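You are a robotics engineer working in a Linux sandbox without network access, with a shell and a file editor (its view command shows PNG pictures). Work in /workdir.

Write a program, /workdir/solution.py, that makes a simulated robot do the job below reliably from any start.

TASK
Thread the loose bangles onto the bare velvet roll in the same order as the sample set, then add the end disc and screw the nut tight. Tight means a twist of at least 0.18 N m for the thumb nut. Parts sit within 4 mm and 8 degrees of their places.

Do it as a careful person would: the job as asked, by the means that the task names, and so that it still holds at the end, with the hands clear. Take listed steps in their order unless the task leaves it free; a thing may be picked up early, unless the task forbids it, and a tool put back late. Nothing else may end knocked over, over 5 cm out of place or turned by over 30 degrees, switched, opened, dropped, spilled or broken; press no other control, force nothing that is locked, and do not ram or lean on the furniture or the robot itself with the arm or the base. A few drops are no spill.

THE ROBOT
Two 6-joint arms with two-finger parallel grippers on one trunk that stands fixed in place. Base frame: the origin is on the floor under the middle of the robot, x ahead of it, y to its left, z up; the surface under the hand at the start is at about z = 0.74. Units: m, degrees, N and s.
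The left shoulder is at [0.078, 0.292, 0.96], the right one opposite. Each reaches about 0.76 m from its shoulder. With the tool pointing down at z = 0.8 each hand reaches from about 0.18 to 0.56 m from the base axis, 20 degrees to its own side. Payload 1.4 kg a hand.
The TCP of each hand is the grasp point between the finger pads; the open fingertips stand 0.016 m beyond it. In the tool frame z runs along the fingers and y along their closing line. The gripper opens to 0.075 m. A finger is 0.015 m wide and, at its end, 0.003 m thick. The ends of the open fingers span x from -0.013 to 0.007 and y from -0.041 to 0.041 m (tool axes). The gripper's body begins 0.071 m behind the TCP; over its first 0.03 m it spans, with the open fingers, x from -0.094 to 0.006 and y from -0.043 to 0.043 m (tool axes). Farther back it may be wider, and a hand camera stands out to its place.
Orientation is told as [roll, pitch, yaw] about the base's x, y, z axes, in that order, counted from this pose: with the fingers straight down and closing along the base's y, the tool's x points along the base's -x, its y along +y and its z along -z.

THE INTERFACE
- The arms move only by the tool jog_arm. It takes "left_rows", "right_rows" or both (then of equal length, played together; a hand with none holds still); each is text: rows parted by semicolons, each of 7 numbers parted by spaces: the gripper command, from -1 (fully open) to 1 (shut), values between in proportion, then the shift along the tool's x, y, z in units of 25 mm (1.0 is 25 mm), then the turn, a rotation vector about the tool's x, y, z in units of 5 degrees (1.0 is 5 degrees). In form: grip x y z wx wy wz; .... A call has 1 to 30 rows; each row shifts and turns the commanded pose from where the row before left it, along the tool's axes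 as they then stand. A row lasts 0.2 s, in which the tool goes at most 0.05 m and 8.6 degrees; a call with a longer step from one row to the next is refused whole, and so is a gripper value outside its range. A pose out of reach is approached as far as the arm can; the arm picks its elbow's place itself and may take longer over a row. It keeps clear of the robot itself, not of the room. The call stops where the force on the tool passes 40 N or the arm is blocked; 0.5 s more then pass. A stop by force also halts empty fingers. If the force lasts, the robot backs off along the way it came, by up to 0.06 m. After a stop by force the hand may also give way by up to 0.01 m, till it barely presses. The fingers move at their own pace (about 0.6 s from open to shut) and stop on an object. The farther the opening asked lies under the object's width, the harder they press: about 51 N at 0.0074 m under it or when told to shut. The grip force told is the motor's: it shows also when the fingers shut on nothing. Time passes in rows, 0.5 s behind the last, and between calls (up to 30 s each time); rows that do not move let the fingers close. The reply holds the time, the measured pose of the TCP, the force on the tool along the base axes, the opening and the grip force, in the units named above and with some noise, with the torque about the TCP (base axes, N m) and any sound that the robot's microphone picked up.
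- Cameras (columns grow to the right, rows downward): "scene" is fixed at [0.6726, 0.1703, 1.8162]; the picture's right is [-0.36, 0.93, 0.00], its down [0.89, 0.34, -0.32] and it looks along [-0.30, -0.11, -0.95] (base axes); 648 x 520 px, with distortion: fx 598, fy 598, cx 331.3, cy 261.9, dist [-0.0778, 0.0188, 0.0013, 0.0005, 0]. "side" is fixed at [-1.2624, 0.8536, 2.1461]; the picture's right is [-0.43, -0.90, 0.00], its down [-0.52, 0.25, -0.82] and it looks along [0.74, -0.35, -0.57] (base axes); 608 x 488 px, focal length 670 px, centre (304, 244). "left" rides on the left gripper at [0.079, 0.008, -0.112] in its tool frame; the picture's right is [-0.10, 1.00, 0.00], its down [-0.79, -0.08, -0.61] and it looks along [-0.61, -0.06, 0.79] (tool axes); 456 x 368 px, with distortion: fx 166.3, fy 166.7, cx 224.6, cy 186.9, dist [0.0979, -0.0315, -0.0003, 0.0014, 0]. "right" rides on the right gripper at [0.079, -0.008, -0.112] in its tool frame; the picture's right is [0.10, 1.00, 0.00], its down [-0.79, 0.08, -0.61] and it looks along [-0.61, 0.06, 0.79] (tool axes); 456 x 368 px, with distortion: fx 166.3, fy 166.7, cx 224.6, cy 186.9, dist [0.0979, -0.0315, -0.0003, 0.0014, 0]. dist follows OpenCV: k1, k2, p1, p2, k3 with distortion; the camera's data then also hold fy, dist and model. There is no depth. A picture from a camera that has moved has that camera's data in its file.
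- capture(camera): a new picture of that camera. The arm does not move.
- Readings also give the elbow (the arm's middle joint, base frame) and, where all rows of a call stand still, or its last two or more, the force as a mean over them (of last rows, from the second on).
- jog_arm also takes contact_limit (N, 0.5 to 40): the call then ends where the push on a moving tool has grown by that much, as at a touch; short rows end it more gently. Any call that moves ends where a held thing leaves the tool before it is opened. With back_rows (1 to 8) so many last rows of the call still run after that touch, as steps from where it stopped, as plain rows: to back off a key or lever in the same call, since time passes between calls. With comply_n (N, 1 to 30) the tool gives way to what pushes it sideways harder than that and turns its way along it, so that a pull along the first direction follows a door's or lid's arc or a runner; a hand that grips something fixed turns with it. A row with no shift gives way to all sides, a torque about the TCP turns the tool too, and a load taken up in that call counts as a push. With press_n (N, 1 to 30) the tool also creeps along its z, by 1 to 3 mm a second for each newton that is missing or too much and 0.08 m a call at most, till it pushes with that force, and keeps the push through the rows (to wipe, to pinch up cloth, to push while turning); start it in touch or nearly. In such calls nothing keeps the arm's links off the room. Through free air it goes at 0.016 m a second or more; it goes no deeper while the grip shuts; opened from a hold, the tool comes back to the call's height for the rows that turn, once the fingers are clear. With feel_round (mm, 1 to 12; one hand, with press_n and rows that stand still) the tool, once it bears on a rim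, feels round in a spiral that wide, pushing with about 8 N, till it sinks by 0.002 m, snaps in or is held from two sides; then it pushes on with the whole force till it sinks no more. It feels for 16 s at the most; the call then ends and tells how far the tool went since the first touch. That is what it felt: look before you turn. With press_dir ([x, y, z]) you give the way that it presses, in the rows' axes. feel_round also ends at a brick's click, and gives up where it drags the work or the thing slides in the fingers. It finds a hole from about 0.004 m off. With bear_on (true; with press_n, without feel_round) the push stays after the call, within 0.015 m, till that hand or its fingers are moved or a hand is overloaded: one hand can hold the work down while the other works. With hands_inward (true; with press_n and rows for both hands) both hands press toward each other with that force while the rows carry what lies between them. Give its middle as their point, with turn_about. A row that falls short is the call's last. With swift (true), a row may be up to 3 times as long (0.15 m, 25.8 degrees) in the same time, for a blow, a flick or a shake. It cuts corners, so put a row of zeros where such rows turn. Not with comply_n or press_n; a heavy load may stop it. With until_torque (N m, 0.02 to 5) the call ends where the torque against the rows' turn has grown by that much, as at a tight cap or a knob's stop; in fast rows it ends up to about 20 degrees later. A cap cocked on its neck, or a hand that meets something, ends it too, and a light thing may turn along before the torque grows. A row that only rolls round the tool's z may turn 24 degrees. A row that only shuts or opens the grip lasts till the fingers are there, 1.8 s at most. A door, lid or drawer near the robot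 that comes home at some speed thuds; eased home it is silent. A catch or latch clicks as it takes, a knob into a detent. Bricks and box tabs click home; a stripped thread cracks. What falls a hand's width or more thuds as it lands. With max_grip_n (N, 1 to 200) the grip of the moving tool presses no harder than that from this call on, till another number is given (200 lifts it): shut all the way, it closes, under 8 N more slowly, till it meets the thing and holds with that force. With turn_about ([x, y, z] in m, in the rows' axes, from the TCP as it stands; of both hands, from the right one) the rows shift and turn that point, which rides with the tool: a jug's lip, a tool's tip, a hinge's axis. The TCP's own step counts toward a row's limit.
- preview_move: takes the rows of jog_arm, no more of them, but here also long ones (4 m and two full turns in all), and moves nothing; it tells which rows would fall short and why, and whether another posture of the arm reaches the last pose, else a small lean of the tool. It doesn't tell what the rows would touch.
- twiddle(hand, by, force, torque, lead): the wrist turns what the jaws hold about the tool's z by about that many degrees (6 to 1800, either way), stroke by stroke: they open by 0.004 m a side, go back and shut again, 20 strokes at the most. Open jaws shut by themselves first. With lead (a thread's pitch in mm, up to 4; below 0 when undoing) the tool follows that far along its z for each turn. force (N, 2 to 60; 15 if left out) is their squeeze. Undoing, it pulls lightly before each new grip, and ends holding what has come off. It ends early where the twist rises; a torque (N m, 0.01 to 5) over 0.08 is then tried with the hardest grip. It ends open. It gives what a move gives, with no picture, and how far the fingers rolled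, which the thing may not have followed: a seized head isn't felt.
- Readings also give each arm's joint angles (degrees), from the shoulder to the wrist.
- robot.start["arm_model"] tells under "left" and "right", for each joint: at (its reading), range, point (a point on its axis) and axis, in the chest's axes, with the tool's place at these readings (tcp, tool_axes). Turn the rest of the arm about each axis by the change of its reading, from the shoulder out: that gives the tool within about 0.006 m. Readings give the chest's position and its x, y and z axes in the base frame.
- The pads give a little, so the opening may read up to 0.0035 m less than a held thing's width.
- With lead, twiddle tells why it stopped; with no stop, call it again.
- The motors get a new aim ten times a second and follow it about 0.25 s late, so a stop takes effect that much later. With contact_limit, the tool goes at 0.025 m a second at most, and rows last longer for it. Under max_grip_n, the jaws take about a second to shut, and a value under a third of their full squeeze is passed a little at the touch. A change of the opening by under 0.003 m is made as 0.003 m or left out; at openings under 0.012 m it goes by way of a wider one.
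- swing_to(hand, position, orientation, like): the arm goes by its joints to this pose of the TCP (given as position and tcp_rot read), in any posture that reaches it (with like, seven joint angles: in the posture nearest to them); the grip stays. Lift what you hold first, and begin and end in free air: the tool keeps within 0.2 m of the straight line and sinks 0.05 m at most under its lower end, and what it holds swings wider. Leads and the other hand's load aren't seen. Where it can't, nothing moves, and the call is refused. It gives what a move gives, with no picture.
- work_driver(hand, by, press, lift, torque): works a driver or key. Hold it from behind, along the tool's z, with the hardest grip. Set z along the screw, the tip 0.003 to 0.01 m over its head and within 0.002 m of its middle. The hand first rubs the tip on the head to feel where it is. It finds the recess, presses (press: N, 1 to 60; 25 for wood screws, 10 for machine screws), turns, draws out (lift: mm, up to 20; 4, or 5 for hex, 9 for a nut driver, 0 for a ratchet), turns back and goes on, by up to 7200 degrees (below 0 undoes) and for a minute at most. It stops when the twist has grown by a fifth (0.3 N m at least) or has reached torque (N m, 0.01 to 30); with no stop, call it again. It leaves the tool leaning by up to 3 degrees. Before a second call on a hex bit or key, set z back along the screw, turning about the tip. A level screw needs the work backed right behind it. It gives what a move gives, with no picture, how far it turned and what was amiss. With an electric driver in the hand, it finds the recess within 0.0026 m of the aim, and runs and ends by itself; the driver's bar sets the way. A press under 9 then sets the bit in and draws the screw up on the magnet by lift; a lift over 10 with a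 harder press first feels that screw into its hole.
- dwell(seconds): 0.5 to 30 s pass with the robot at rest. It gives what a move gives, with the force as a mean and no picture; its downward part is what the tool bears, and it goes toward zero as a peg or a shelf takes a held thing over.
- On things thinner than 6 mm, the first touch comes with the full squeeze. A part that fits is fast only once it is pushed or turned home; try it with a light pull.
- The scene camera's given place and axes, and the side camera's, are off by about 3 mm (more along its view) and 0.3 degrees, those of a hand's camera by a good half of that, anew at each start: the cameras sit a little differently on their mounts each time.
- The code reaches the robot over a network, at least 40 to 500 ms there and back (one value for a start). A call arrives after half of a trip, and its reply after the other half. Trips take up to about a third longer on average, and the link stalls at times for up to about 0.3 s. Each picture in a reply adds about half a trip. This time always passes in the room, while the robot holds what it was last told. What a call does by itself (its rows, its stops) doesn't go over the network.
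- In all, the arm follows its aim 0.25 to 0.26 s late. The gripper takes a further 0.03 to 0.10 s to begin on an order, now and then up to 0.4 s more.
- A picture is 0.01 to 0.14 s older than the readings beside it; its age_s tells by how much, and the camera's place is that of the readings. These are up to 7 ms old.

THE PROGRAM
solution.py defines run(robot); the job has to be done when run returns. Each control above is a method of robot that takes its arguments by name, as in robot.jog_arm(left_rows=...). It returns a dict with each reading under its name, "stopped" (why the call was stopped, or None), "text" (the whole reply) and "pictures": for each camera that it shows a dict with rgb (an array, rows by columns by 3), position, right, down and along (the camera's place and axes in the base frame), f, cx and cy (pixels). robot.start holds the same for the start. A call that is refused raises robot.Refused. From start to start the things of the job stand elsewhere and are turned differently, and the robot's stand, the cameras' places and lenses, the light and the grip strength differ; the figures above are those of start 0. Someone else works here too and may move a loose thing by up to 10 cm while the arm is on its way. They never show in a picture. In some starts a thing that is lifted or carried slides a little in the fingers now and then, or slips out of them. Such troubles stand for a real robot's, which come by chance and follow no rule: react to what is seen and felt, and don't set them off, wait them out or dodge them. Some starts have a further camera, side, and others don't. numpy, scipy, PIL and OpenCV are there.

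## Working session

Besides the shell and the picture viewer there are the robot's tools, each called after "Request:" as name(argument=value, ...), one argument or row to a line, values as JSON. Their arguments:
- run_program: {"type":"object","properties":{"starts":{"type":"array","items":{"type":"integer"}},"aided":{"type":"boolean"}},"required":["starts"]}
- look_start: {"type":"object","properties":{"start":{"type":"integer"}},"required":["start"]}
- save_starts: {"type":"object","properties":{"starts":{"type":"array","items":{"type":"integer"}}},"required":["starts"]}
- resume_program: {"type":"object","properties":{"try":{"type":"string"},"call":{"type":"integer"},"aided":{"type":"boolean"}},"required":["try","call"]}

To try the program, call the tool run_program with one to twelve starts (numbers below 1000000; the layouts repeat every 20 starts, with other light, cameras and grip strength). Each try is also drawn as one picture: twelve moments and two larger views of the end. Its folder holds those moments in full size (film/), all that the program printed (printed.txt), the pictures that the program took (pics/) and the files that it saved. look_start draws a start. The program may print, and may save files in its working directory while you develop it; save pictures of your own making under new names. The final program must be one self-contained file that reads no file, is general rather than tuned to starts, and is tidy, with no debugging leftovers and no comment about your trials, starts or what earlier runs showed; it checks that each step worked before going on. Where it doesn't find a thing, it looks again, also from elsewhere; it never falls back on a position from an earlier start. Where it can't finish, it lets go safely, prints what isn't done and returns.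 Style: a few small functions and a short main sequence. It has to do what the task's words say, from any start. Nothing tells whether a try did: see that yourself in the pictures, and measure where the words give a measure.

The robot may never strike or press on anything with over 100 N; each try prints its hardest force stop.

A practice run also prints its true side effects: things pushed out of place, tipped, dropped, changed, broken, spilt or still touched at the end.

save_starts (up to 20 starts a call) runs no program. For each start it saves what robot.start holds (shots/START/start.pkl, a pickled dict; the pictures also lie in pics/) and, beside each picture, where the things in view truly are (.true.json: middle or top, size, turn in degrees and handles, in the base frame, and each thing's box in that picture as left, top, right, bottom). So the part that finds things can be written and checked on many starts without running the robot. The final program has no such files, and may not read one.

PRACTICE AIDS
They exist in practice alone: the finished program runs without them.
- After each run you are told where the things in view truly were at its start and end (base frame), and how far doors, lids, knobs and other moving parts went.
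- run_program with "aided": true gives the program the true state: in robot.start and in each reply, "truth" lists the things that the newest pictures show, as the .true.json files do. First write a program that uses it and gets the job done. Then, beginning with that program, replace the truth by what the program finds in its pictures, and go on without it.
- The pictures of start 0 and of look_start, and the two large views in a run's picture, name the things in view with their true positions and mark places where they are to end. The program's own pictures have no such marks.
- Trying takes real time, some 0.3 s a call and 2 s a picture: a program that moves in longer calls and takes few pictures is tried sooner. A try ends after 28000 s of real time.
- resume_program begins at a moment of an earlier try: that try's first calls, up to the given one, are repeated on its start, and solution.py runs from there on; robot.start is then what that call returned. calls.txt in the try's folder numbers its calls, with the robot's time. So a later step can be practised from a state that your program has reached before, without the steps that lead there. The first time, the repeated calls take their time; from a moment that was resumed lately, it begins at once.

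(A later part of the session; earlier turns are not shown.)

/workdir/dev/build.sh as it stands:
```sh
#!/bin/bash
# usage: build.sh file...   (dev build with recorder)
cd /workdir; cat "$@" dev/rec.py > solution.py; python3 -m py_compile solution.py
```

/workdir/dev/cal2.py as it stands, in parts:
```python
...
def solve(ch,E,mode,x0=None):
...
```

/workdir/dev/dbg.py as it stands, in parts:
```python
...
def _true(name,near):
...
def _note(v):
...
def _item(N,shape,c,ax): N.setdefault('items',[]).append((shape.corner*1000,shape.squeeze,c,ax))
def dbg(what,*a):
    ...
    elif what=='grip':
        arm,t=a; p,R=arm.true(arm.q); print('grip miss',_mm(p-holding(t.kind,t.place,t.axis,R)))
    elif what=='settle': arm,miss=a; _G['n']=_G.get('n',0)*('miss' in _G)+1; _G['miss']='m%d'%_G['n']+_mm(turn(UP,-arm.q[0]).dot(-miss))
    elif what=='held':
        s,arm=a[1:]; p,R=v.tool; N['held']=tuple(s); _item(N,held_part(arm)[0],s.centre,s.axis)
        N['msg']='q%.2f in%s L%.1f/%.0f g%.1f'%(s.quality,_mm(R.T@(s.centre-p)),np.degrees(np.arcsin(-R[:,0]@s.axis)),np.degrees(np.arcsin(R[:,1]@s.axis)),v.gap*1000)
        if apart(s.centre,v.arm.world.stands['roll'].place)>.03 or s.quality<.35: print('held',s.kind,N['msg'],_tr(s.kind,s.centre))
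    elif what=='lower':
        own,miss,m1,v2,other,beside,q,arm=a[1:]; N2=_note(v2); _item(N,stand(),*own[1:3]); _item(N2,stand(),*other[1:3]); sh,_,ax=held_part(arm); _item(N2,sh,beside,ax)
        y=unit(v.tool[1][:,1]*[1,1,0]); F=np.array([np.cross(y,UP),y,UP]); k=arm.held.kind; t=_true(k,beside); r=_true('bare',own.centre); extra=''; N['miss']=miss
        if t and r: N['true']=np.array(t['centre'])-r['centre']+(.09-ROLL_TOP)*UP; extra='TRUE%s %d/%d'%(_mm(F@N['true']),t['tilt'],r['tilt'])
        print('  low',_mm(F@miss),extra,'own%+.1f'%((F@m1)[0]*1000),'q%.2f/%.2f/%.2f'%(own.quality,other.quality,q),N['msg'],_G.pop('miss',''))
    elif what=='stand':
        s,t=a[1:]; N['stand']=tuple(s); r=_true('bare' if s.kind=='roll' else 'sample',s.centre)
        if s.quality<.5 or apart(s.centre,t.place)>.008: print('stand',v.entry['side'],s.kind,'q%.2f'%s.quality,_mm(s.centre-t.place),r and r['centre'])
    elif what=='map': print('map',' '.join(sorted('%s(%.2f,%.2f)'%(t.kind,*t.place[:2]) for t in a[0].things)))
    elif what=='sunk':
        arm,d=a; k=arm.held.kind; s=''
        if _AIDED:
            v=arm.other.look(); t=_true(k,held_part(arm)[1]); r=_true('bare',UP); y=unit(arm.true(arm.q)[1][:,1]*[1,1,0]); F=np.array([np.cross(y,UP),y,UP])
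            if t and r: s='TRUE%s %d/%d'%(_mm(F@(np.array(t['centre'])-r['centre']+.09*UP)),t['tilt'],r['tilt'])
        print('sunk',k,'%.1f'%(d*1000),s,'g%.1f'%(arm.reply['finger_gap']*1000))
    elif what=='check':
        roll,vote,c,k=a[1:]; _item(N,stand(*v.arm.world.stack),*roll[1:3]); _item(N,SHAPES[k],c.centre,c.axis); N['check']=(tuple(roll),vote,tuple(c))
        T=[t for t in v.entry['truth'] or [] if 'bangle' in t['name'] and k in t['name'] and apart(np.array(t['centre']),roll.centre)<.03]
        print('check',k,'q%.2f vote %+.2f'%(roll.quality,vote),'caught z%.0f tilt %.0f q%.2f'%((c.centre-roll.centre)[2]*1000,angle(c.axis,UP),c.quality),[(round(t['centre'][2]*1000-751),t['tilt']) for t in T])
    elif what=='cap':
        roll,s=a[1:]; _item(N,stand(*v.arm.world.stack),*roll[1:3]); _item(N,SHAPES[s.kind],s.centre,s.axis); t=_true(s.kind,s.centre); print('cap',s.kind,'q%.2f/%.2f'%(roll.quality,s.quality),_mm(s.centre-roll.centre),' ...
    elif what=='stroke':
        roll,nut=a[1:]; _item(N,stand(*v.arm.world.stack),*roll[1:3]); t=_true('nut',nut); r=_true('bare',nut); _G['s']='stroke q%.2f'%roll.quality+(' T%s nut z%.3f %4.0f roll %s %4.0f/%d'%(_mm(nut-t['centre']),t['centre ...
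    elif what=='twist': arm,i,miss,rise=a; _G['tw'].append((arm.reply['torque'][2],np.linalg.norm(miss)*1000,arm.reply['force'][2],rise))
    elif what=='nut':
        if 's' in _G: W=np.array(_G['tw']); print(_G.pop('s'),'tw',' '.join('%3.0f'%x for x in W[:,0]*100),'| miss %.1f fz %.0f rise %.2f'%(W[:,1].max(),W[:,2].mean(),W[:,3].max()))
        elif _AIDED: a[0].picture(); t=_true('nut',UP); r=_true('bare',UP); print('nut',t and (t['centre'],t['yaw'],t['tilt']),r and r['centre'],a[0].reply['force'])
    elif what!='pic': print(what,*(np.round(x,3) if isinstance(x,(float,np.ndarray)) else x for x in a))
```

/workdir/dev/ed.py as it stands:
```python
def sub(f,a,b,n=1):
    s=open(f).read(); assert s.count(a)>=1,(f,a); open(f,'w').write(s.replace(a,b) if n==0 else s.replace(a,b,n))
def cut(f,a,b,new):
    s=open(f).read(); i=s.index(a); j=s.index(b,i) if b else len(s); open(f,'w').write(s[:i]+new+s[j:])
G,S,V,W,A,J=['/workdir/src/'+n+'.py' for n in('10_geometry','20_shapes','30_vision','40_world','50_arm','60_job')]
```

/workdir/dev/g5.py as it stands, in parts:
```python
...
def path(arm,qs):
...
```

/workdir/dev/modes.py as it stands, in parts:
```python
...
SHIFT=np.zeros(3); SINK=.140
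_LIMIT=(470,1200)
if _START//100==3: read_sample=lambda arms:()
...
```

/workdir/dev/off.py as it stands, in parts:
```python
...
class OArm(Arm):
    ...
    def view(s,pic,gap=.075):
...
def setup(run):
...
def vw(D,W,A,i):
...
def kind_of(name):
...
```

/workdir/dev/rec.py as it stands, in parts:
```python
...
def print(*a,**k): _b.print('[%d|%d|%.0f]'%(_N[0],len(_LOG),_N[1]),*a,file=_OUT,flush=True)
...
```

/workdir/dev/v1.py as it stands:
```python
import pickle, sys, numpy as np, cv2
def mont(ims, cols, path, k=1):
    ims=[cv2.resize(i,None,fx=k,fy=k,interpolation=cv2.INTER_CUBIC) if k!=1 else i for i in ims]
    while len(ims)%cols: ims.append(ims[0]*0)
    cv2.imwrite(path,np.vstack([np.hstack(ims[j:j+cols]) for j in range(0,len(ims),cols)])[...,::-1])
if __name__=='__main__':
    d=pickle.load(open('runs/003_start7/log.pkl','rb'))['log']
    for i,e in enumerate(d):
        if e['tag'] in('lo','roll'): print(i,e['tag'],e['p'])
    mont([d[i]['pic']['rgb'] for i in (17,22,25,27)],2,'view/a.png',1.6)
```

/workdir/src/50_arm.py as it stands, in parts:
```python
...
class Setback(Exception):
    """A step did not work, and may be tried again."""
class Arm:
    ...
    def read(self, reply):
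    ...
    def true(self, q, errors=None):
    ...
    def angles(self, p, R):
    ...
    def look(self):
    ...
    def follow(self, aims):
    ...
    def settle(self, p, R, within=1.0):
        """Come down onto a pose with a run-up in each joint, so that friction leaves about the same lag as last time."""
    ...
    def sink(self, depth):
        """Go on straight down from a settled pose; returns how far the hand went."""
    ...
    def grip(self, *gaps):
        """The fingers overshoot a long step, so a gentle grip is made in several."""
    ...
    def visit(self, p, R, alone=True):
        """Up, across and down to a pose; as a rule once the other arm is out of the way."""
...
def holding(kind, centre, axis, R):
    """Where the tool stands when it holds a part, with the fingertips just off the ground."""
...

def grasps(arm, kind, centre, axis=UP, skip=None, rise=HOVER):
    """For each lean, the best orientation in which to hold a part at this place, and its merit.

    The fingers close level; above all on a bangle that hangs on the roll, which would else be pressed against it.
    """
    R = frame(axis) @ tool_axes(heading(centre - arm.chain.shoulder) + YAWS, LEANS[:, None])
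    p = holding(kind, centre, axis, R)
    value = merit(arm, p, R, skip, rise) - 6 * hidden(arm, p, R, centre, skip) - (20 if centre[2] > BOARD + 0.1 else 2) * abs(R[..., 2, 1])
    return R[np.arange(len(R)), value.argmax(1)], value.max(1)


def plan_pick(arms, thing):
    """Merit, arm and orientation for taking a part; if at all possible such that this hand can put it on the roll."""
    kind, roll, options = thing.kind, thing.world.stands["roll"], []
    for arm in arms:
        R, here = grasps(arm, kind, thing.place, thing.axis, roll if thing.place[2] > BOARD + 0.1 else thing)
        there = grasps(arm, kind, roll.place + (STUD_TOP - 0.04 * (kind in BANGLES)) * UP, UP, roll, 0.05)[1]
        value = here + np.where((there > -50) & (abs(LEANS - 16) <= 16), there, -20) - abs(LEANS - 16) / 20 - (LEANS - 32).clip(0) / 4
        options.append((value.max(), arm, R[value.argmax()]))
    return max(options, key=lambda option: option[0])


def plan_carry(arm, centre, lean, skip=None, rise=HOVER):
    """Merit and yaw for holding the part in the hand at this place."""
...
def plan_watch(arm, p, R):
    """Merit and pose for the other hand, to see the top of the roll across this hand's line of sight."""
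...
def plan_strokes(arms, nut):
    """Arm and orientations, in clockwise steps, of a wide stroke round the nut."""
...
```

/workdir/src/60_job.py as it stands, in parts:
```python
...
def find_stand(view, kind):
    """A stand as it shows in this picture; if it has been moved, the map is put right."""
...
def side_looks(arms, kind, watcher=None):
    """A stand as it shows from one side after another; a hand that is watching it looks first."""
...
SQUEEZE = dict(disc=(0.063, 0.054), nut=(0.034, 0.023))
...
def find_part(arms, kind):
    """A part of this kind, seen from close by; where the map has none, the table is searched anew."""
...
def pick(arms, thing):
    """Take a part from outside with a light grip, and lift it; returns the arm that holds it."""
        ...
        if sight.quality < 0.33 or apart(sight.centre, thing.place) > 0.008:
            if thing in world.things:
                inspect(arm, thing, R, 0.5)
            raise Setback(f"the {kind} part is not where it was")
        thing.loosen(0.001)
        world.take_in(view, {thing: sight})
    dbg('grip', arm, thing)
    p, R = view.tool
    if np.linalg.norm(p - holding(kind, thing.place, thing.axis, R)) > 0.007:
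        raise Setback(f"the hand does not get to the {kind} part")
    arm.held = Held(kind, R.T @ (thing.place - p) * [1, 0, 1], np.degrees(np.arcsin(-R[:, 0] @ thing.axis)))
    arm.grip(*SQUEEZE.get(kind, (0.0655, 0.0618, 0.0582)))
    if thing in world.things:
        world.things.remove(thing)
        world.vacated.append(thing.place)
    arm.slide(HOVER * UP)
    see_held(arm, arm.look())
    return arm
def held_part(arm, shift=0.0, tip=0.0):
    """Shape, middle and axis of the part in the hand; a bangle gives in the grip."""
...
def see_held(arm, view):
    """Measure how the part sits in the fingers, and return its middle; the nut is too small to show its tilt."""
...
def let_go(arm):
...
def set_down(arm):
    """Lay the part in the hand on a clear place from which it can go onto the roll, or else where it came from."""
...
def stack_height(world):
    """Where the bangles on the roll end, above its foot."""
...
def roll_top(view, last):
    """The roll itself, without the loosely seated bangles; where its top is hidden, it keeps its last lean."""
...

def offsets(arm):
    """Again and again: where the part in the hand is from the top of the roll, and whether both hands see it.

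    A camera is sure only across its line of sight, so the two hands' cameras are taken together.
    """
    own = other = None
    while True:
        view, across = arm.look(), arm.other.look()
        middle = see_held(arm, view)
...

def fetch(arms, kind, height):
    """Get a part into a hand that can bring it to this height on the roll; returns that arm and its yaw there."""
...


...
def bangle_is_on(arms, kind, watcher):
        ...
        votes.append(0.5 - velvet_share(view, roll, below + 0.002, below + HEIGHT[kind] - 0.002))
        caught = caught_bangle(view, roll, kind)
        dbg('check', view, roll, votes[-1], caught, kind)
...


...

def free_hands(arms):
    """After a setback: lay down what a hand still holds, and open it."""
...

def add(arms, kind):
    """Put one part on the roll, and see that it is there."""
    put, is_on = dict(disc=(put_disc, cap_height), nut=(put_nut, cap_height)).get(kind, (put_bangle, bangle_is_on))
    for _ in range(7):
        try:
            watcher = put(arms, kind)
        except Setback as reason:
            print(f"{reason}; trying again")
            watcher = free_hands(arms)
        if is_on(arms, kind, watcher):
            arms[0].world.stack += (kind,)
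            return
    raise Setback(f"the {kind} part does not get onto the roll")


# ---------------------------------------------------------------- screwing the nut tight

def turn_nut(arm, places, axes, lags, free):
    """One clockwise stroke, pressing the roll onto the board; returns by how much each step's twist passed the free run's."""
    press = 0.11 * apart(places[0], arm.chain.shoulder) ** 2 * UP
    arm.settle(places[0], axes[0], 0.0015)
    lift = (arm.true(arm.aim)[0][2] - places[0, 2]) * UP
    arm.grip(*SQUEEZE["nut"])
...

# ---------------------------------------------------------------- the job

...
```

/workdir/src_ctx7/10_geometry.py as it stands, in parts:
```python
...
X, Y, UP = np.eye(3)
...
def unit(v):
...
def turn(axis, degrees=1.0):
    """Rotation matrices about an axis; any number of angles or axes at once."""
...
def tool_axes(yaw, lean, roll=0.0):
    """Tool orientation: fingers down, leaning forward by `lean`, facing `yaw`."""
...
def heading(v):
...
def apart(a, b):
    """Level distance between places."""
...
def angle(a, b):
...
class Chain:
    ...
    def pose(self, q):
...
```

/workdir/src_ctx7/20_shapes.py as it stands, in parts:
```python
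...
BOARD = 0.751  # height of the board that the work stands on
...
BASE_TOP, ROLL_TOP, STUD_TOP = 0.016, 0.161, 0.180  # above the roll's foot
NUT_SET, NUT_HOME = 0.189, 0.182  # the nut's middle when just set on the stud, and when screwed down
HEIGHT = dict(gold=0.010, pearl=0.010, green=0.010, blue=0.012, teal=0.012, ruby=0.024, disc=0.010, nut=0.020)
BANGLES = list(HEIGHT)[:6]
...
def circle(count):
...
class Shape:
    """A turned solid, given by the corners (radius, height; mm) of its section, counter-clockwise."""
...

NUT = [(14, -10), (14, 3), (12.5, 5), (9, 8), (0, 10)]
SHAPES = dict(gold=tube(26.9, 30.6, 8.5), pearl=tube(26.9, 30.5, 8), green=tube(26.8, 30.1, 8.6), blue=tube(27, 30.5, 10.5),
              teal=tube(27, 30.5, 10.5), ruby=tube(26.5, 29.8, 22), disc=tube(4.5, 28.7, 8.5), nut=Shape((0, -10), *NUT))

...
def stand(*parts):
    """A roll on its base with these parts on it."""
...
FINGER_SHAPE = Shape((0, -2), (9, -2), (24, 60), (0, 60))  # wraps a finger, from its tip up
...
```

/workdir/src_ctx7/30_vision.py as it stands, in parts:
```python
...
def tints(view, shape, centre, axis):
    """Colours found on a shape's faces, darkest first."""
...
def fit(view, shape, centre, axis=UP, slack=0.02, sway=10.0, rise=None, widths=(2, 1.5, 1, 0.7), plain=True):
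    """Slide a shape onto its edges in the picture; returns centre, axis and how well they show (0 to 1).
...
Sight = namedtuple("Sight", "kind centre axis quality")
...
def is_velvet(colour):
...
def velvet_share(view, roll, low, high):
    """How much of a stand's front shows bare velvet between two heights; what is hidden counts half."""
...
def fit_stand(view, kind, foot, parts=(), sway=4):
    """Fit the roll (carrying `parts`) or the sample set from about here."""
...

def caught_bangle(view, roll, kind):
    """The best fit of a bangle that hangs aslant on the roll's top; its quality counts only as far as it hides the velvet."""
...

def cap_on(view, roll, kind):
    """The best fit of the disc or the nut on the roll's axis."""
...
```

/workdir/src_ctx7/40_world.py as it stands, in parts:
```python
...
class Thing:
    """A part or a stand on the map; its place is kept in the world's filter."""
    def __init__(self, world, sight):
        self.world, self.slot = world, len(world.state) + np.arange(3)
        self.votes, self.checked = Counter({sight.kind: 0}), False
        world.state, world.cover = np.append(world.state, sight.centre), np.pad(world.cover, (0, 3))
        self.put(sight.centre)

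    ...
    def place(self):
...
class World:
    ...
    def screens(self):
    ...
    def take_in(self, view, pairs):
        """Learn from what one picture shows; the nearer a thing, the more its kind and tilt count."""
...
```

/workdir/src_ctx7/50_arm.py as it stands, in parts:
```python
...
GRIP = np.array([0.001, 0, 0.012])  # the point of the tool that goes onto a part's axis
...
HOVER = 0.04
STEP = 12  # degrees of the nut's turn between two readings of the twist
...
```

```bash
cd /workdir; cat > /tmp/e2.py <<'E'
exec(open('dev/ed.py').read())
sub(S,'NUT = [(14, -10), (14, 3), (12.5, 5), (9, 8), (0, 10)]','NUT = [(13.75, -9.8), (13.75, 2.9), (12.3, 4.9), (8.8, 7.8), (0, 9.8)]')
sub(S,'nut=Shape((0, -10), *NUT)','nut=Shape((0, -9.8), *NUT)')
cut(V,'def caught_bangle(','def cap_on(','''def caught_part(view, roll, kind):
    """The best fit of a bangle or the nut that hangs aslant on the roll's top; a bangle has to hide the velvet."""
    view.screens, sights = [(stand(), roll.centre, roll.axis)] * (kind in BANGLES), []
    rests = [(tilt, height + HEIGHT[kind] * 0.4, off) for tilt, height, off in ((17, 0.142, 0.001), (32, 0.143, 0.004), (41, 0.146, 0.007))]
    for tilt, height, off in [(26, 0.187, 0.0095)] if kind == "nut" else rests:
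        for way in circle(12 if kind == "nut" else 8):
            axis, guess = turn(np.cross(roll.axis, way), tilt) @ roll.axis, roll.centre + height * roll.axis + off * way
            centre, axis, quality = fit(view, SHAPES[kind], guess, axis, 0.002, 2 if kind == "nut" else 6, widths=(2, 1.2, 0.7))
            sights.append(Sight(kind, centre, axis, quality * (1 - is_velvet(tints(view, SHAPES[kind], centre, axis)).mean())))
    return max(sights, key=lambda sight: sight.quality * (angle(sight.axis, roll.axis) > 9))


''')
sub(J,'caught = caught_bangle(view, roll, kind)','caught = caught_part(view, roll, kind)')
E
python3 /tmp/e2.py; cat > dev/g7.py <<'E'
from off import *
for run,idx in (('028_start313',[51,52,53,54]),('025_start306',[45,46,47,128,129,130,132,133,134]),('025_start312',[47,48,49,130,131,132]),('025_start316',[53,54,55,136,137,138])):
    D,W,A=setup(run)
    for i in idx:
        e=D['log'][i]; v=vw(D,W,A,i); T={kind_of(t['name']):t for t in e['truth'] if 'bangle' not in t['name'] or 'bare' in t['name']}
        r=[t for t in e['truth'] if 'bare' in t['name']][0]; n=[t for t in e['truth'] if 'nut' in t['name']][0]
        foot=e['stands']['roll'] if 'stands' in e else e['note']['stand'][1] if 'stand' in e['note'] else np.array([*r['centre'][:2],BOARD])
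        v.screens=[]; roll=fit_stand(v,'roll',foot,('disc',),sway=1); roll=fit_stand(v,'roll',roll.centre,('disc',),sway=1)
        cap=cap_on(v,roll,'nut'); c=caught_part(v,roll,'nut')
        print(run,i,'roll q%.2f'%roll.quality,'cap q%.2f'%cap.quality,((cap.centre-roll.centre)*1000).round(1),'caught q%.2f'%c.quality,((c.centre-roll.centre)*1000).round(1),'true',((np.array(n['centre'])-r['centre']+.09*UP)*1000).round(0),n['tilt'],'d%.2f'%np.linalg.norm(v.eye-cap.centre))
E
python3 dev/g7.py
```

```text
028_start313 51 roll q0.76 cap q0.43 [ -0.3   0.4 188.1] caught q0.62 [  4.7  -7.4 187.3] true [  4.  -9. 187.] 26 d0.22
028_start313 52 roll q0.78 cap q0.47 [  0.8   1.3 188.2] caught q0.72 [  6.2  -6.5 187.4] true [  4.  -9. 187.] 26 d0.22
028_start313 53 roll q0.65 cap q0.64 [  5.9  -2.3 177.9] caught q0.85 [  6.8  -9.  186.9] true [  4.  -9. 187.] 26 d0.19
028_start313 54 roll q0.61 cap q0.44 [  3.   -1.1 183.6] caught q0.71 [ -7.1  -3.5 186.1] true [ -9.  -3. 187.] 25 d0.14
025_start306 45 roll q0.72 cap q0.00 [  2.   1. 182.] caught q0.00 [ 11.2   3.5 187. ] true [  0.   0. 189.] 0 d0.21
025_start306 46 roll q0.70 cap q0.00 [  2.3   1.4 182. ] caught q0.00 [ 11.6   3.9 187. ] true [  0.   0. 189.] 0 d0.21
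025_start306 47 roll q0.69 cap q0.00 [  4.    1.2 182. ] caught q0.00 [ 13.3   3.7 187. ] true [  0.   0. 189.] 0 d0.21
025_start306 128 roll q0.74 cap q0.00 [  1.6   1.5 182. ] caught q0.00 [ 10.9   4.  187. ] true [  0.   0. 189.] 0 d0.21
025_start306 129 roll q0.72 cap q0.00 [  2.6   1.5 182. ] caught q0.00 [ 11.8   4.  187. ] true [  0.   0. 189.] 0 d0.21
025_start306 130 roll q0.68 cap q0.00 [  4.4   1.  181.9] caught q0.00 [ 13.7   3.5 186.9] true [  0.   0. 189.] 0 d0.21
025_start306 132 roll q0.72 cap q0.00 [  2.1   1.3 182. ] caught q0.00 [ 11.4   3.8 187. ] true [  0.   0. 189.] 0 d0.21
025_start306 133 roll q0.70 cap q0.00 [  2.4   1.5 182. ] caught q0.00 [ 11.7   4.  187. ] true [  0.   0. 189.] 0 d0.21
025_start306 134 roll q0.69 cap q0.00 [  4.    1.2 182. ] caught q0.00 [ 13.3   3.7 187. ] true [  0.   0. 189.] 0 d0.21
025_start312 47 roll q0.70 cap q0.00 [  1.    0.2 182. ] caught q0.00 [ 10.2   2.7 187. ] true [  8.  -2. 187.] 26 d0.22
025_start312 48 roll q0.71 cap q0.00 [  0.4  -1.6 182. ] caught q0.00 [  9.6   0.8 187. ] true [  8.  -2. 187.] 26 d0.21
025_start312 49 roll q0.71 cap q0.00 [  0.2  -1.8 182. ] caught q0.00 [  9.4   0.6 187. ] true [  8.  -2. 187.] 26 d0.21
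025_start312 130 roll q0.72 cap q0.00 [  1.5   0.9 182. ] caught q0.00 [ 10.8   3.3 187. ] true [  8.  -2. 187.] 26 d0.22
025_start312 131 roll q0.70 cap q0.00 [  0.3  -1.4 182. ] caught q0.00 [  9.5   1.  187. ] true [  8.  -2. 187.] 26 d0.21
025_start312 132 roll q0.72 cap q0.00 [  0.2  -1.4 182. ] caught q0.00 [  9.4   1.  187. ] true [  8.  -2. 187.] 26 d0.21
025_start316 53 roll q0.68 cap q0.00 [ -0.8   0.6 182. ] caught q0.00 [  8.4   3.1 187. ] true [  0.   0. 189.] 0 d0.21
025_start316 54 roll q0.67 cap q0.00 [  1.6   0.7 182. ] caught q0.00 [ 10.8   3.2 187. ] true [  0.   0. 189.] 0 d0.22
025_start316 55 roll q0.69 cap q0.00 [  1.    0.6 182. ] caught q0.00 [ 10.2   3.1 187. ] true [  0.   0. 189.] 0 d0.21
025_start316 136 roll q0.69 cap q0.00 [ -0.3   0.5 182. ] caught q0.00 [  8.8   3.  187. ] true [  0.   0. 189.] 0 d0.21
025_start316 137 roll q0.67 cap q0.00 [  1.6   0.4 182. ] caught q0.00 [ 10.9   2.9 187. ] true [  0.   0. 189.] 0 d0.21
025_start316 138 roll q0.70 cap q0.00 [  1.6   0.3 182. ] caught q0.00 [ 10.8   2.8 187. ] true [  0.   0. 189.] 0 d0.22
```

```bash
cd /workdir; cat > /tmp/e3.py <<'E'
exec(open('dev/ed.py').read())
# --- blocked closing lines
sub(W,'''        self.votes, self.checked = Counter({sight.kind: 0}), False
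''','''        self.votes, self.checked = Counter({sight.kind: 0}), False
        self.blocked = []  # closing lines along which the fingers did not get down beside it
''')
sub(A,'''def grasps(arm, kind, centre, axis=UP, skip=None, rise=HOVER):''','''def grasps(arm, kind, centre, axis=UP, skip=None, rise=HOVER, blocked=()):''')
sub(A,'''    return R[np.arange(len(R)), value.argmax(1)], value.max(1)''','''    value -= sum(25 * (R[..., 1] @ line) ** 8 for line in blocked)
    return R[np.arange(len(R)), value.argmax(1)], value.max(1)''')
sub(A,'''roll if thing.place[2] > BOARD + 0.1 else thing)''','''roll if thing.place[2] > BOARD + 0.1 else thing, blocked=thing.blocked)''')
sub(J,'''    if np.linalg.norm(p - holding(kind, thing.place, thing.axis, R)) > 0.007:
''','''    if np.linalg.norm((p - holding(kind, thing.place, thing.axis, R)) * [0.7, 0.7, 1]) > 0.005:
        thing.blocked.append(R[:, 1])
''')
# --- offsets: no watcher for the nut
cut(J,'def offsets(arm):','def fetch(','''def see_across(arm, top, last):
    """The roll, and the part in this hand with its quality, as the other hand sees them; this hand sees the roll's `top` there."""
    view, (p, R) = arm.other.look(), arm.true(arm.q)
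    screens, (shape, middle, axis) = view.screens, held_part(arm)
    tips = [p + R @ [-0.003, side * (arm.reply["finger_gap"] / 2 + 0.003), 0.016] for side in (1, -1)]
    view.screens = screens + [(shape, middle, axis)] + [(FINGER_SHAPE, tip, -R[:, 2]) for tip in tips]
    roll = roll_top(view, last)
    shift = roll.centre + ROLL_TOP * roll.axis - top
    view.screens = screens + [(FINGER_SHAPE, tip + shift, -R[:, 2]) for tip in tips]
    return view, roll, Sight(arm.held.kind, *fit(view, shape, middle + shift, axis, slack=0.004, sway=2))


def sureness(view, point):
    """A camera is sure of a point only across its line of sight."""
    ray = unit(point - view.eye)
    level = unit(np.cross(ray, UP))
    return np.outer(level, level) + 0.03 * (np.eye(3) - 0.9 * np.outer(ray, ray))


def offsets(arm, watched):
    """Again and again: where the part in the hand is from the top of the roll, and whether all cameras agree on it."""
    own = other = None
    while True:
        view = arm.look()
        middle = see_held(arm, view)
        view.screens.append(held_part(arm))
        own = roll_top(view, own)
        top = own.centre + ROLL_TOP * own.axis
        miss, sure = middle - top, not watched
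        across = part = None
        if watched:
            across, other, part = see_across(arm, top, other)
            sure = min(own.quality, other.quality, part.quality) > 0.3
            if sure:
                mine, theirs = sureness(view, top), sureness(across, top)
                miss = np.linalg.solve(mine + theirs, mine @ miss + theirs @ (part.centre - other.centre - ROLL_TOP * other.axis))
        dbg('lower', view, own, miss, middle - top, across, other, part, arm)
        if own.quality < 0.3 or np.hypot(*miss[:2]) > 0.03:
            raise Setback(f"the roll is not under the {arm.held.kind} part")
        yield miss, sure


def centre_over(arm, yaw, height, within):
    """Bring the part in the hand onto the roll's axis, about this high over its top; returns how high it is.

    The other hand watches from the side, except for the nut, which the fingers hide from there.
    """
    kind, centre, lean = arm.held
    R = tool_axes(yaw, lean)
    p = arm.world.stands["roll"].place + (ROLL_TOP + height) * UP - R @ centre
    arm.visit(p + HOVER * UP, R)
    if kind != "nut":
        value, *pose = plan_watch(arm, p, R)
        dbg('watch', value, yaw, heading(pose[1][:, 2]), apart(pose[0], p))
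        if value < -50:
            raise Setback("the other hand cannot watch the roll")
        arm.other.visit(*pose, alone=False)
    for step, (miss, sure) in zip(range(10), offsets(arm, kind != "nut")):
        if abs(arm.held.lean - lean) > 12:
            raise Setback(f"the {kind} part has turned in the fingers")
        if (sure or step > 4) and np.hypot(*(miss - SHIFT)[:2]) < within * (1 + step / 10) and abs(miss[2] - height) < 0.003:
            return miss[2]
        (here, axes), R = arm.true(arm.q), tool_axes(yaw, arm.held.lean)
        goal = here + (axes - R) @ arm.held.centre - miss + height * UP + SHIFT
        if step:
            arm.settle(goal, R, 0.0005)
        else:
            arm.settle(goal + 0.008 * UP, R, 0.002)
    raise Setback(f"the {kind} part cannot be centred over the roll")


''')
cut(J,'def fetch(','def free_hands(','''def fetch(arms, kind):
    """Get a part into a hand that can bring it onto the roll; returns that arm and its yaw there."""
    world = arms[0].world
    roll = world.stands["roll"]
    for _ in range(3):
        caught, world.caught = world.caught, None
        arm = pick(arms, caught or find_part(arms, kind))
        value, yaw = plan_carry(arm, roll.place + (NUT_SET if kind == "nut" else ROLL_TOP) * UP, arm.held.lean, roll, 0.06)
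        if value > -50 and -6 < arm.held.lean < 38:
            return arm, yaw
        set_down(arm)
    raise Setback(f"no hand can bring the {kind} part to the roll")


def put_bangle(arm, yaw):
    """Lower a bangle over the roll's bevel, from where it slides down."""
    half = HEIGHT[arm.held.kind] / 2
    underside = ROLL_TOP + centre_over(arm, yaw, half - 0.0035, 0.0007) - half
    sunk = arm.sink(max(0, underside - max(SINK, stack_height(arm.world) + 0.001)))
    dbg('sunk', arm, sunk)


def put_disc(arm, yaw):
    """Lower the disc over the stud onto the roll."""
    for _ in range(3):
        centre_over(arm, yaw, STUD_TOP - ROLL_TOP + HEIGHT["disc"] / 2 + 0.004, 0.0006)
        sunk = arm.sink(0.024)
        dbg('sunk', arm, sunk)
        if sunk > 0.014:
            return
    raise Setback("the disc does not go over the stud")


def put_nut(arm, yaw):
    """Set the nut on the stud, where it centres itself."""
    above = centre_over(arm, yaw, NUT_SET - ROLL_TOP + 0.005, 0.0007) + ROLL_TOP - NUT_SET
    sunk = arm.sink(above + 0.001)
    dbg('sunk', arm, sunk)


def is_caught(view, roll, kind, least):
    """Does the part hang aslant on the roll? If so it is noted, to be taken again."""
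    world, sight = view.arm.world, caught_part(view, roll, kind)
    dbg('caught', view, roll, sight, kind)
    if sight.quality > least and angle(sight.axis, roll.axis) > 9:
        world.caught = Thing(world, sight)
        world.take_in(view, {world.caught: sight})
        return True


def bangle_is_on(arms, kind, watcher):
    """Has the bangle come down onto the stack?"""
    below, votes = stack_height(arms[0].world), []
    for view, roll in side_looks(arms, "roll", watcher):
        votes.append(0.5 - velvet_share(view, roll, below + 0.002, below + HEIGHT[kind] - 0.002))
        dbg('vote', votes[-1])
        if is_caught(view, roll, kind, 0.45):
            return False
        if not -0.7 < sum(votes) < 0.3:
            break
    if not votes:
        raise Setback("the roll is not in sight")
    return sum(votes) > 0


def cap_height(arms, kind, watcher=None):
    """The height above the roll's foot at which the disc or the nut sits on it; None if it does not."""
    for view, roll in itertools.islice(side_looks(arms, "roll", watcher), 3):
        cap = cap_on(view, roll, kind)
        dbg('cap', view, roll, cap)
        height = (cap.centre - roll.centre) @ roll.axis
        if kind == "nut" and is_caught(view, roll, kind, max(0.55, cap.quality + 0.05)):
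            return None
        if cap.quality > (0.55 if kind == "nut" else 0.45) and angle(cap.axis, roll.axis) < 8 and (kind == "nut" or height < 0.171):
            return height


''')
cut(J,'def add(','# ---------------------------------------------------------------- screwing','''def add(arms, kind):
    """Put one part on the roll, and see that it is there."""
    world = arms[0].world
    put, is_on = dict(disc=(put_disc, cap_height), nut=(put_nut, cap_height)).get(kind, (put_bangle, bangle_is_on))
    for _ in range(9):
        at_roll, watcher = bool(world.caught), None
        try:
            arm, yaw = fetch(arms, kind)
            at_roll = True
            put(arm, yaw)
            let_go(arm)
            watcher = None if arm.other.parked else arm.other
        except Setback as reason:
            print(f"{reason}; trying again")
            free_hands(arms)
        if at_roll and is_on(arms, kind, watcher):
            world.stack += (kind,)
            return
    raise Setback(f"the {kind} part does not get onto the roll")


''')
D='/workdir/dev/dbg.py'
sub(D,"own,miss,m1,v2,other,beside,q,arm=a[1:]; N2=_note(v2); _item(N,stand(),*own[1:3]); _item(N2,stand(),*other[1:3]); sh,_,ax=held_part(arm); _item(N2,sh,beside,ax)",
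"own,miss,m1,v2,other,part,arm=a[1:]; _item(N,stand(),*own[1:3]); sh,beside,ax=held_part(arm); q=0\n        if v2: beside,q=part.centre,part.quality; N2=_note(v2); _item(N2,stand(),*other[1:3]); _item(N2,sh,beside,ax)\n        else: other=own")
sub(D,"v=arm.other.look(); t=_true(k,held","v=(arm if arm.other.parked else arm.other).look(); t=_true(k,held")
sub(D,"""    elif what=='check':
        roll,vote,c,k=a[1:];""","""    elif what=='vote': _G['vote']=a[0]
    elif what=='caught':
        roll,c,k=a[1:]; vote=_G.pop('vote',0);""")
sub(D,"if 'bangle' in t['name'] and k in t['name']","if k in t['name']")
E
python3 /tmp/e3.py; grep -n "def tighten" -B40 src/60_job.py | head -5
```

```text
454-        except Setback as reason:
455-            print(f"{reason}; trying again")
456-            free_hands(arms)
457-        if at_roll and is_on(arms, kind, watcher):
458-            world.stack += (kind,)
```

```bash
cd /workdir; cat > /tmp/e4.py <<'E'
exec(open('dev/ed.py').read())
cut(J,'def turn_nut(','# ---------------------------------------------------------------- the job','''class Strokes:
    """The strokes by which one hand turns the nut, and what they have taught about the arm."""

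    def __init__(self, arms):
        self.home = arms[0].world.stands["roll"].place
        value, self.arm, self.axes = plan_strokes(arms, self.home + NUT_HOME * UP)
        dbg('strokes', value, self.arm.side, len(self.axes), np.degrees(np.arcsin(-self.axes[0, 2, 0])))
        if value < -50:
            raise Setback("the nut is out of reach")
        self.lags = np.zeros((len(self.axes), 3))  # by how much the hand trails at each step
        self.free = []  # the twists read while the nut ran freely

    def places(self):
        """Where the tool stands at each step; the roll is loose, and is steered back as it wanders."""
        view = self.arm.look()
        roll = find_stand(view, "roll")
        nut = roll.centre + (NUT_HOME + 0.002) * roll.axis
        cap = cap_on(view, roll, "nut")
        dbg('stroke', view, roll, nut, cap)
        if cap.quality < 0.55 and caught_part(view, roll, "nut").quality > cap.quality + 0.1:
            raise Setback("the nut sits aslant")
        back = ((self.home - roll.centre) * [0.5, 0.5, 0]).clip(-0.003, 0.003) * (len(self.free) > 2)
        return holding("nut", nut, UP, self.axes) + np.linspace(0, 1, len(self.axes))[:, None] * back

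    def sweep(self, places, push):
        """Turn the hand round the nut, and tell the twist at each step."""
        arm = self.arm
        for p, R, lag in zip(places, self.axes, self.lags):
            arm.follow([arm.angles(p + lag + push, R)])
            here, tool = arm.true(arm.q)
            miss = (p + R @ GRIP - here - tool @ GRIP) * [1, 1, 0]
            lag[:] = (lag + 0.5 * miss).clip(-0.008, 0.008)
            dbg('twist', arm, miss)
            yield arm.reply["torque"][2]

    def rehearse(self):
        """Two strokes over the nut with open fingers, since the first real one could drag it off the stud."""
        places = self.places() + 0.012 * UP
        for _ in range(2):
            self.arm.settle(places[0], self.axes[0])
            list(self.sweep(places, 0))
            dbg('nut', self.arm)
            self.arm.follow(self.arm.angles(places, self.axes)[::-1])

    def turn(self):
        """One clockwise stroke, pressing the roll onto the board; has the twist risen well above the free run's?"""
        arm, places = self.arm, self.places()
        arm.settle(places[0], self.axes[0], 0.0015)
        push = arm.true(arm.aim)[0][2] - places[0, 2] - 0.11 * apart(places[0], arm.chain.shoulder) ** 2
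        arm.grip(*SQUEEZE["nut"])
        if arm.reply["finger_gap"] < arm.gap + 0.0017:
            raise Setback("the nut is not between the fingers")
        twists, rises = [], [0]
        for i, twist in enumerate(self.sweep(places, push * UP)):
            twists.append(twist)
            rises.append(twist - np.median([run[i] for run in self.free[-5:]]) if len(self.free) > 2 else 0)
            tight = rises[-1] > 0.24 or min(rises[-2:]) > 0.15
            if tight:
                break
        else:
            self.free.append(twists)
        dbg('nut', arm, max(rises))
        arm.follow([arm.angles(places[i] + self.lags[i] + 0.002 * UP, self.axes[i])])
        arm.grip(0.05)
        arm.follow(arm.angles(places + 0.004 * UP, self.axes)[i::-1])
        return tight

    def screw_down(self):
        arm = self.arm
        arm.grip(0.05)
        arm.visit(holding("nut", arm.world.stands["roll"].place + NUT_HOME * UP, UP, self.axes[0]) + HOVER * UP, self.axes[0])
        if not self.free and DRY:
            self.rehearse()
        if not any(self.turn() for _ in range(10 * 360 // STEP // (len(self.axes) - 1))):
            raise Setback("the nut does not come tight")
        let_go(arm)


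def tighten(arms):
    """Turn the nut till it is down on the disc and tight; if it comes off the stud, it is put on again."""
    world, strokes = arms[0].world, None
    for _ in range(5):
        try:
            if not strokes or apart(strokes.home, world.stands["roll"].place) > 0.025:
                strokes = Strokes(arms)
            strokes.screw_down()
            tight = True
        except Setback as reason:
            print(f"{reason}; trying again")
            tight = free_hands(arms)
        height = cap_height(arms, "nut")
        if not height:
            world.stack, strokes = world.stack[:-1], None
            add(arms, "nut")
        elif tight and height < (NUT_HOME + NUT_SET) / 2:
            return
    raise Setback("the nut does not come tight")


''')
D='/workdir/dev/dbg.py'
sub(D,"roll,nut=a[1:]; _item(N,stand(*v.arm.world.stack),*roll[1:3]);","roll,nut,cap=a[1:]; _item(N,stand(*v.arm.world.stack),*roll[1:3]); _item(N,SHAPES['nut'],cap.centre,cap.axis);")
sub(D,"'stroke q%.2f'%roll.quality+","'stroke q%.2f/%.2f h%.0f'%(roll.quality,cap.quality,(cap.centre-roll.centre)[2]*1000)+")
sub(D,"; _G['tw']=[]","")
cut(D,"    elif what=='twist'","    elif what!='pic'","""    elif what=='twist': arm,miss=a; _G.setdefault('tw',[]).append((arm.reply['torque'][2],np.linalg.norm(miss)*1000,*arm.reply['force']))
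    elif what=='nut':
        W=np.array(_G.pop('tw')); print(_G.pop('s','dry'),'tw',' '.join('%3.0f'%x for x in W[:,0]*100),'| miss %.1f/%.1f f %.0f %.0f %.0f'%(W[:,1].mean(),W[:,1].max(),*W[:,2:].mean(0)),'rise %.2f'%a[1] if a[1:] else '')
""")
M='/workdir/dev/modes.py'
sub(M,"_LIMIT=(470,1200)","_LIMIT=(1100,2400) if _START//100==3 else (2800,5000); DRY=_START%2==0")
E
python3 /tmp/e4.py; bash dev/build.sh src/*.py dev/dbg.py dev/modes.py; python3 - <<'E'
import sys; sys.path.insert(0,'dev')
from g2 import *
rng=np.random.default_rng(0)
for n in range(20):
    W,arms,b=world(n,rng); print(n,W.stands['roll'].place[:2].round(2),W.stands['sample'].place[:2].round(2),end=' | ')
E
```

```text
0 [0.38 0.02] [ 0.44 -0.19] | 1 [0.4  0.06] [ 0.45 -0.21] | 2 [0.39 0.03] [ 0.44 -0.24] | 3 [ 0.53 -0.06] [ 0.6  -0.28] | 4 [0.38 0.08] [ 0.44 -0.14] | 5 [ 0.37 -0.04] [ 0.43 -0.2 ] | 6 [ 0.38 -0.06] [ 0.44 -0.23] | 7 [ 0.5  -0.16] [ 0.54 -0.34] | 8 [0.39 0.13] [ 0.44 -0.14] | 9 [ 0.42 -0.02] [ 0.5  -0.24] | 10 [ 0.52 -0.08] [ 0.59 -0.29] | 11 [ 0.38 -0.07] [ 0.44 -0.24] | 12 [0.47 0.08] [ 0.54 -0.2 ] | 13 [ 0.42 -0.08] [ 0.49 -0.3 ] | 14 [ 0.42 -0.06] [ 0.49 -0.29] | 15 [ 0.36 -0.08] [ 0.44 -0.34] | 16 [ 0.49 -0.04] [ 0.54 -0.19] | 17 [ 0.38 -0.08] [ 0.45 -0.3 ] | 18 [0.43 0.08] [ 0.51 -0.13] | 19 [0.4 0.1] [ 0.44 -0.14] | 
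```

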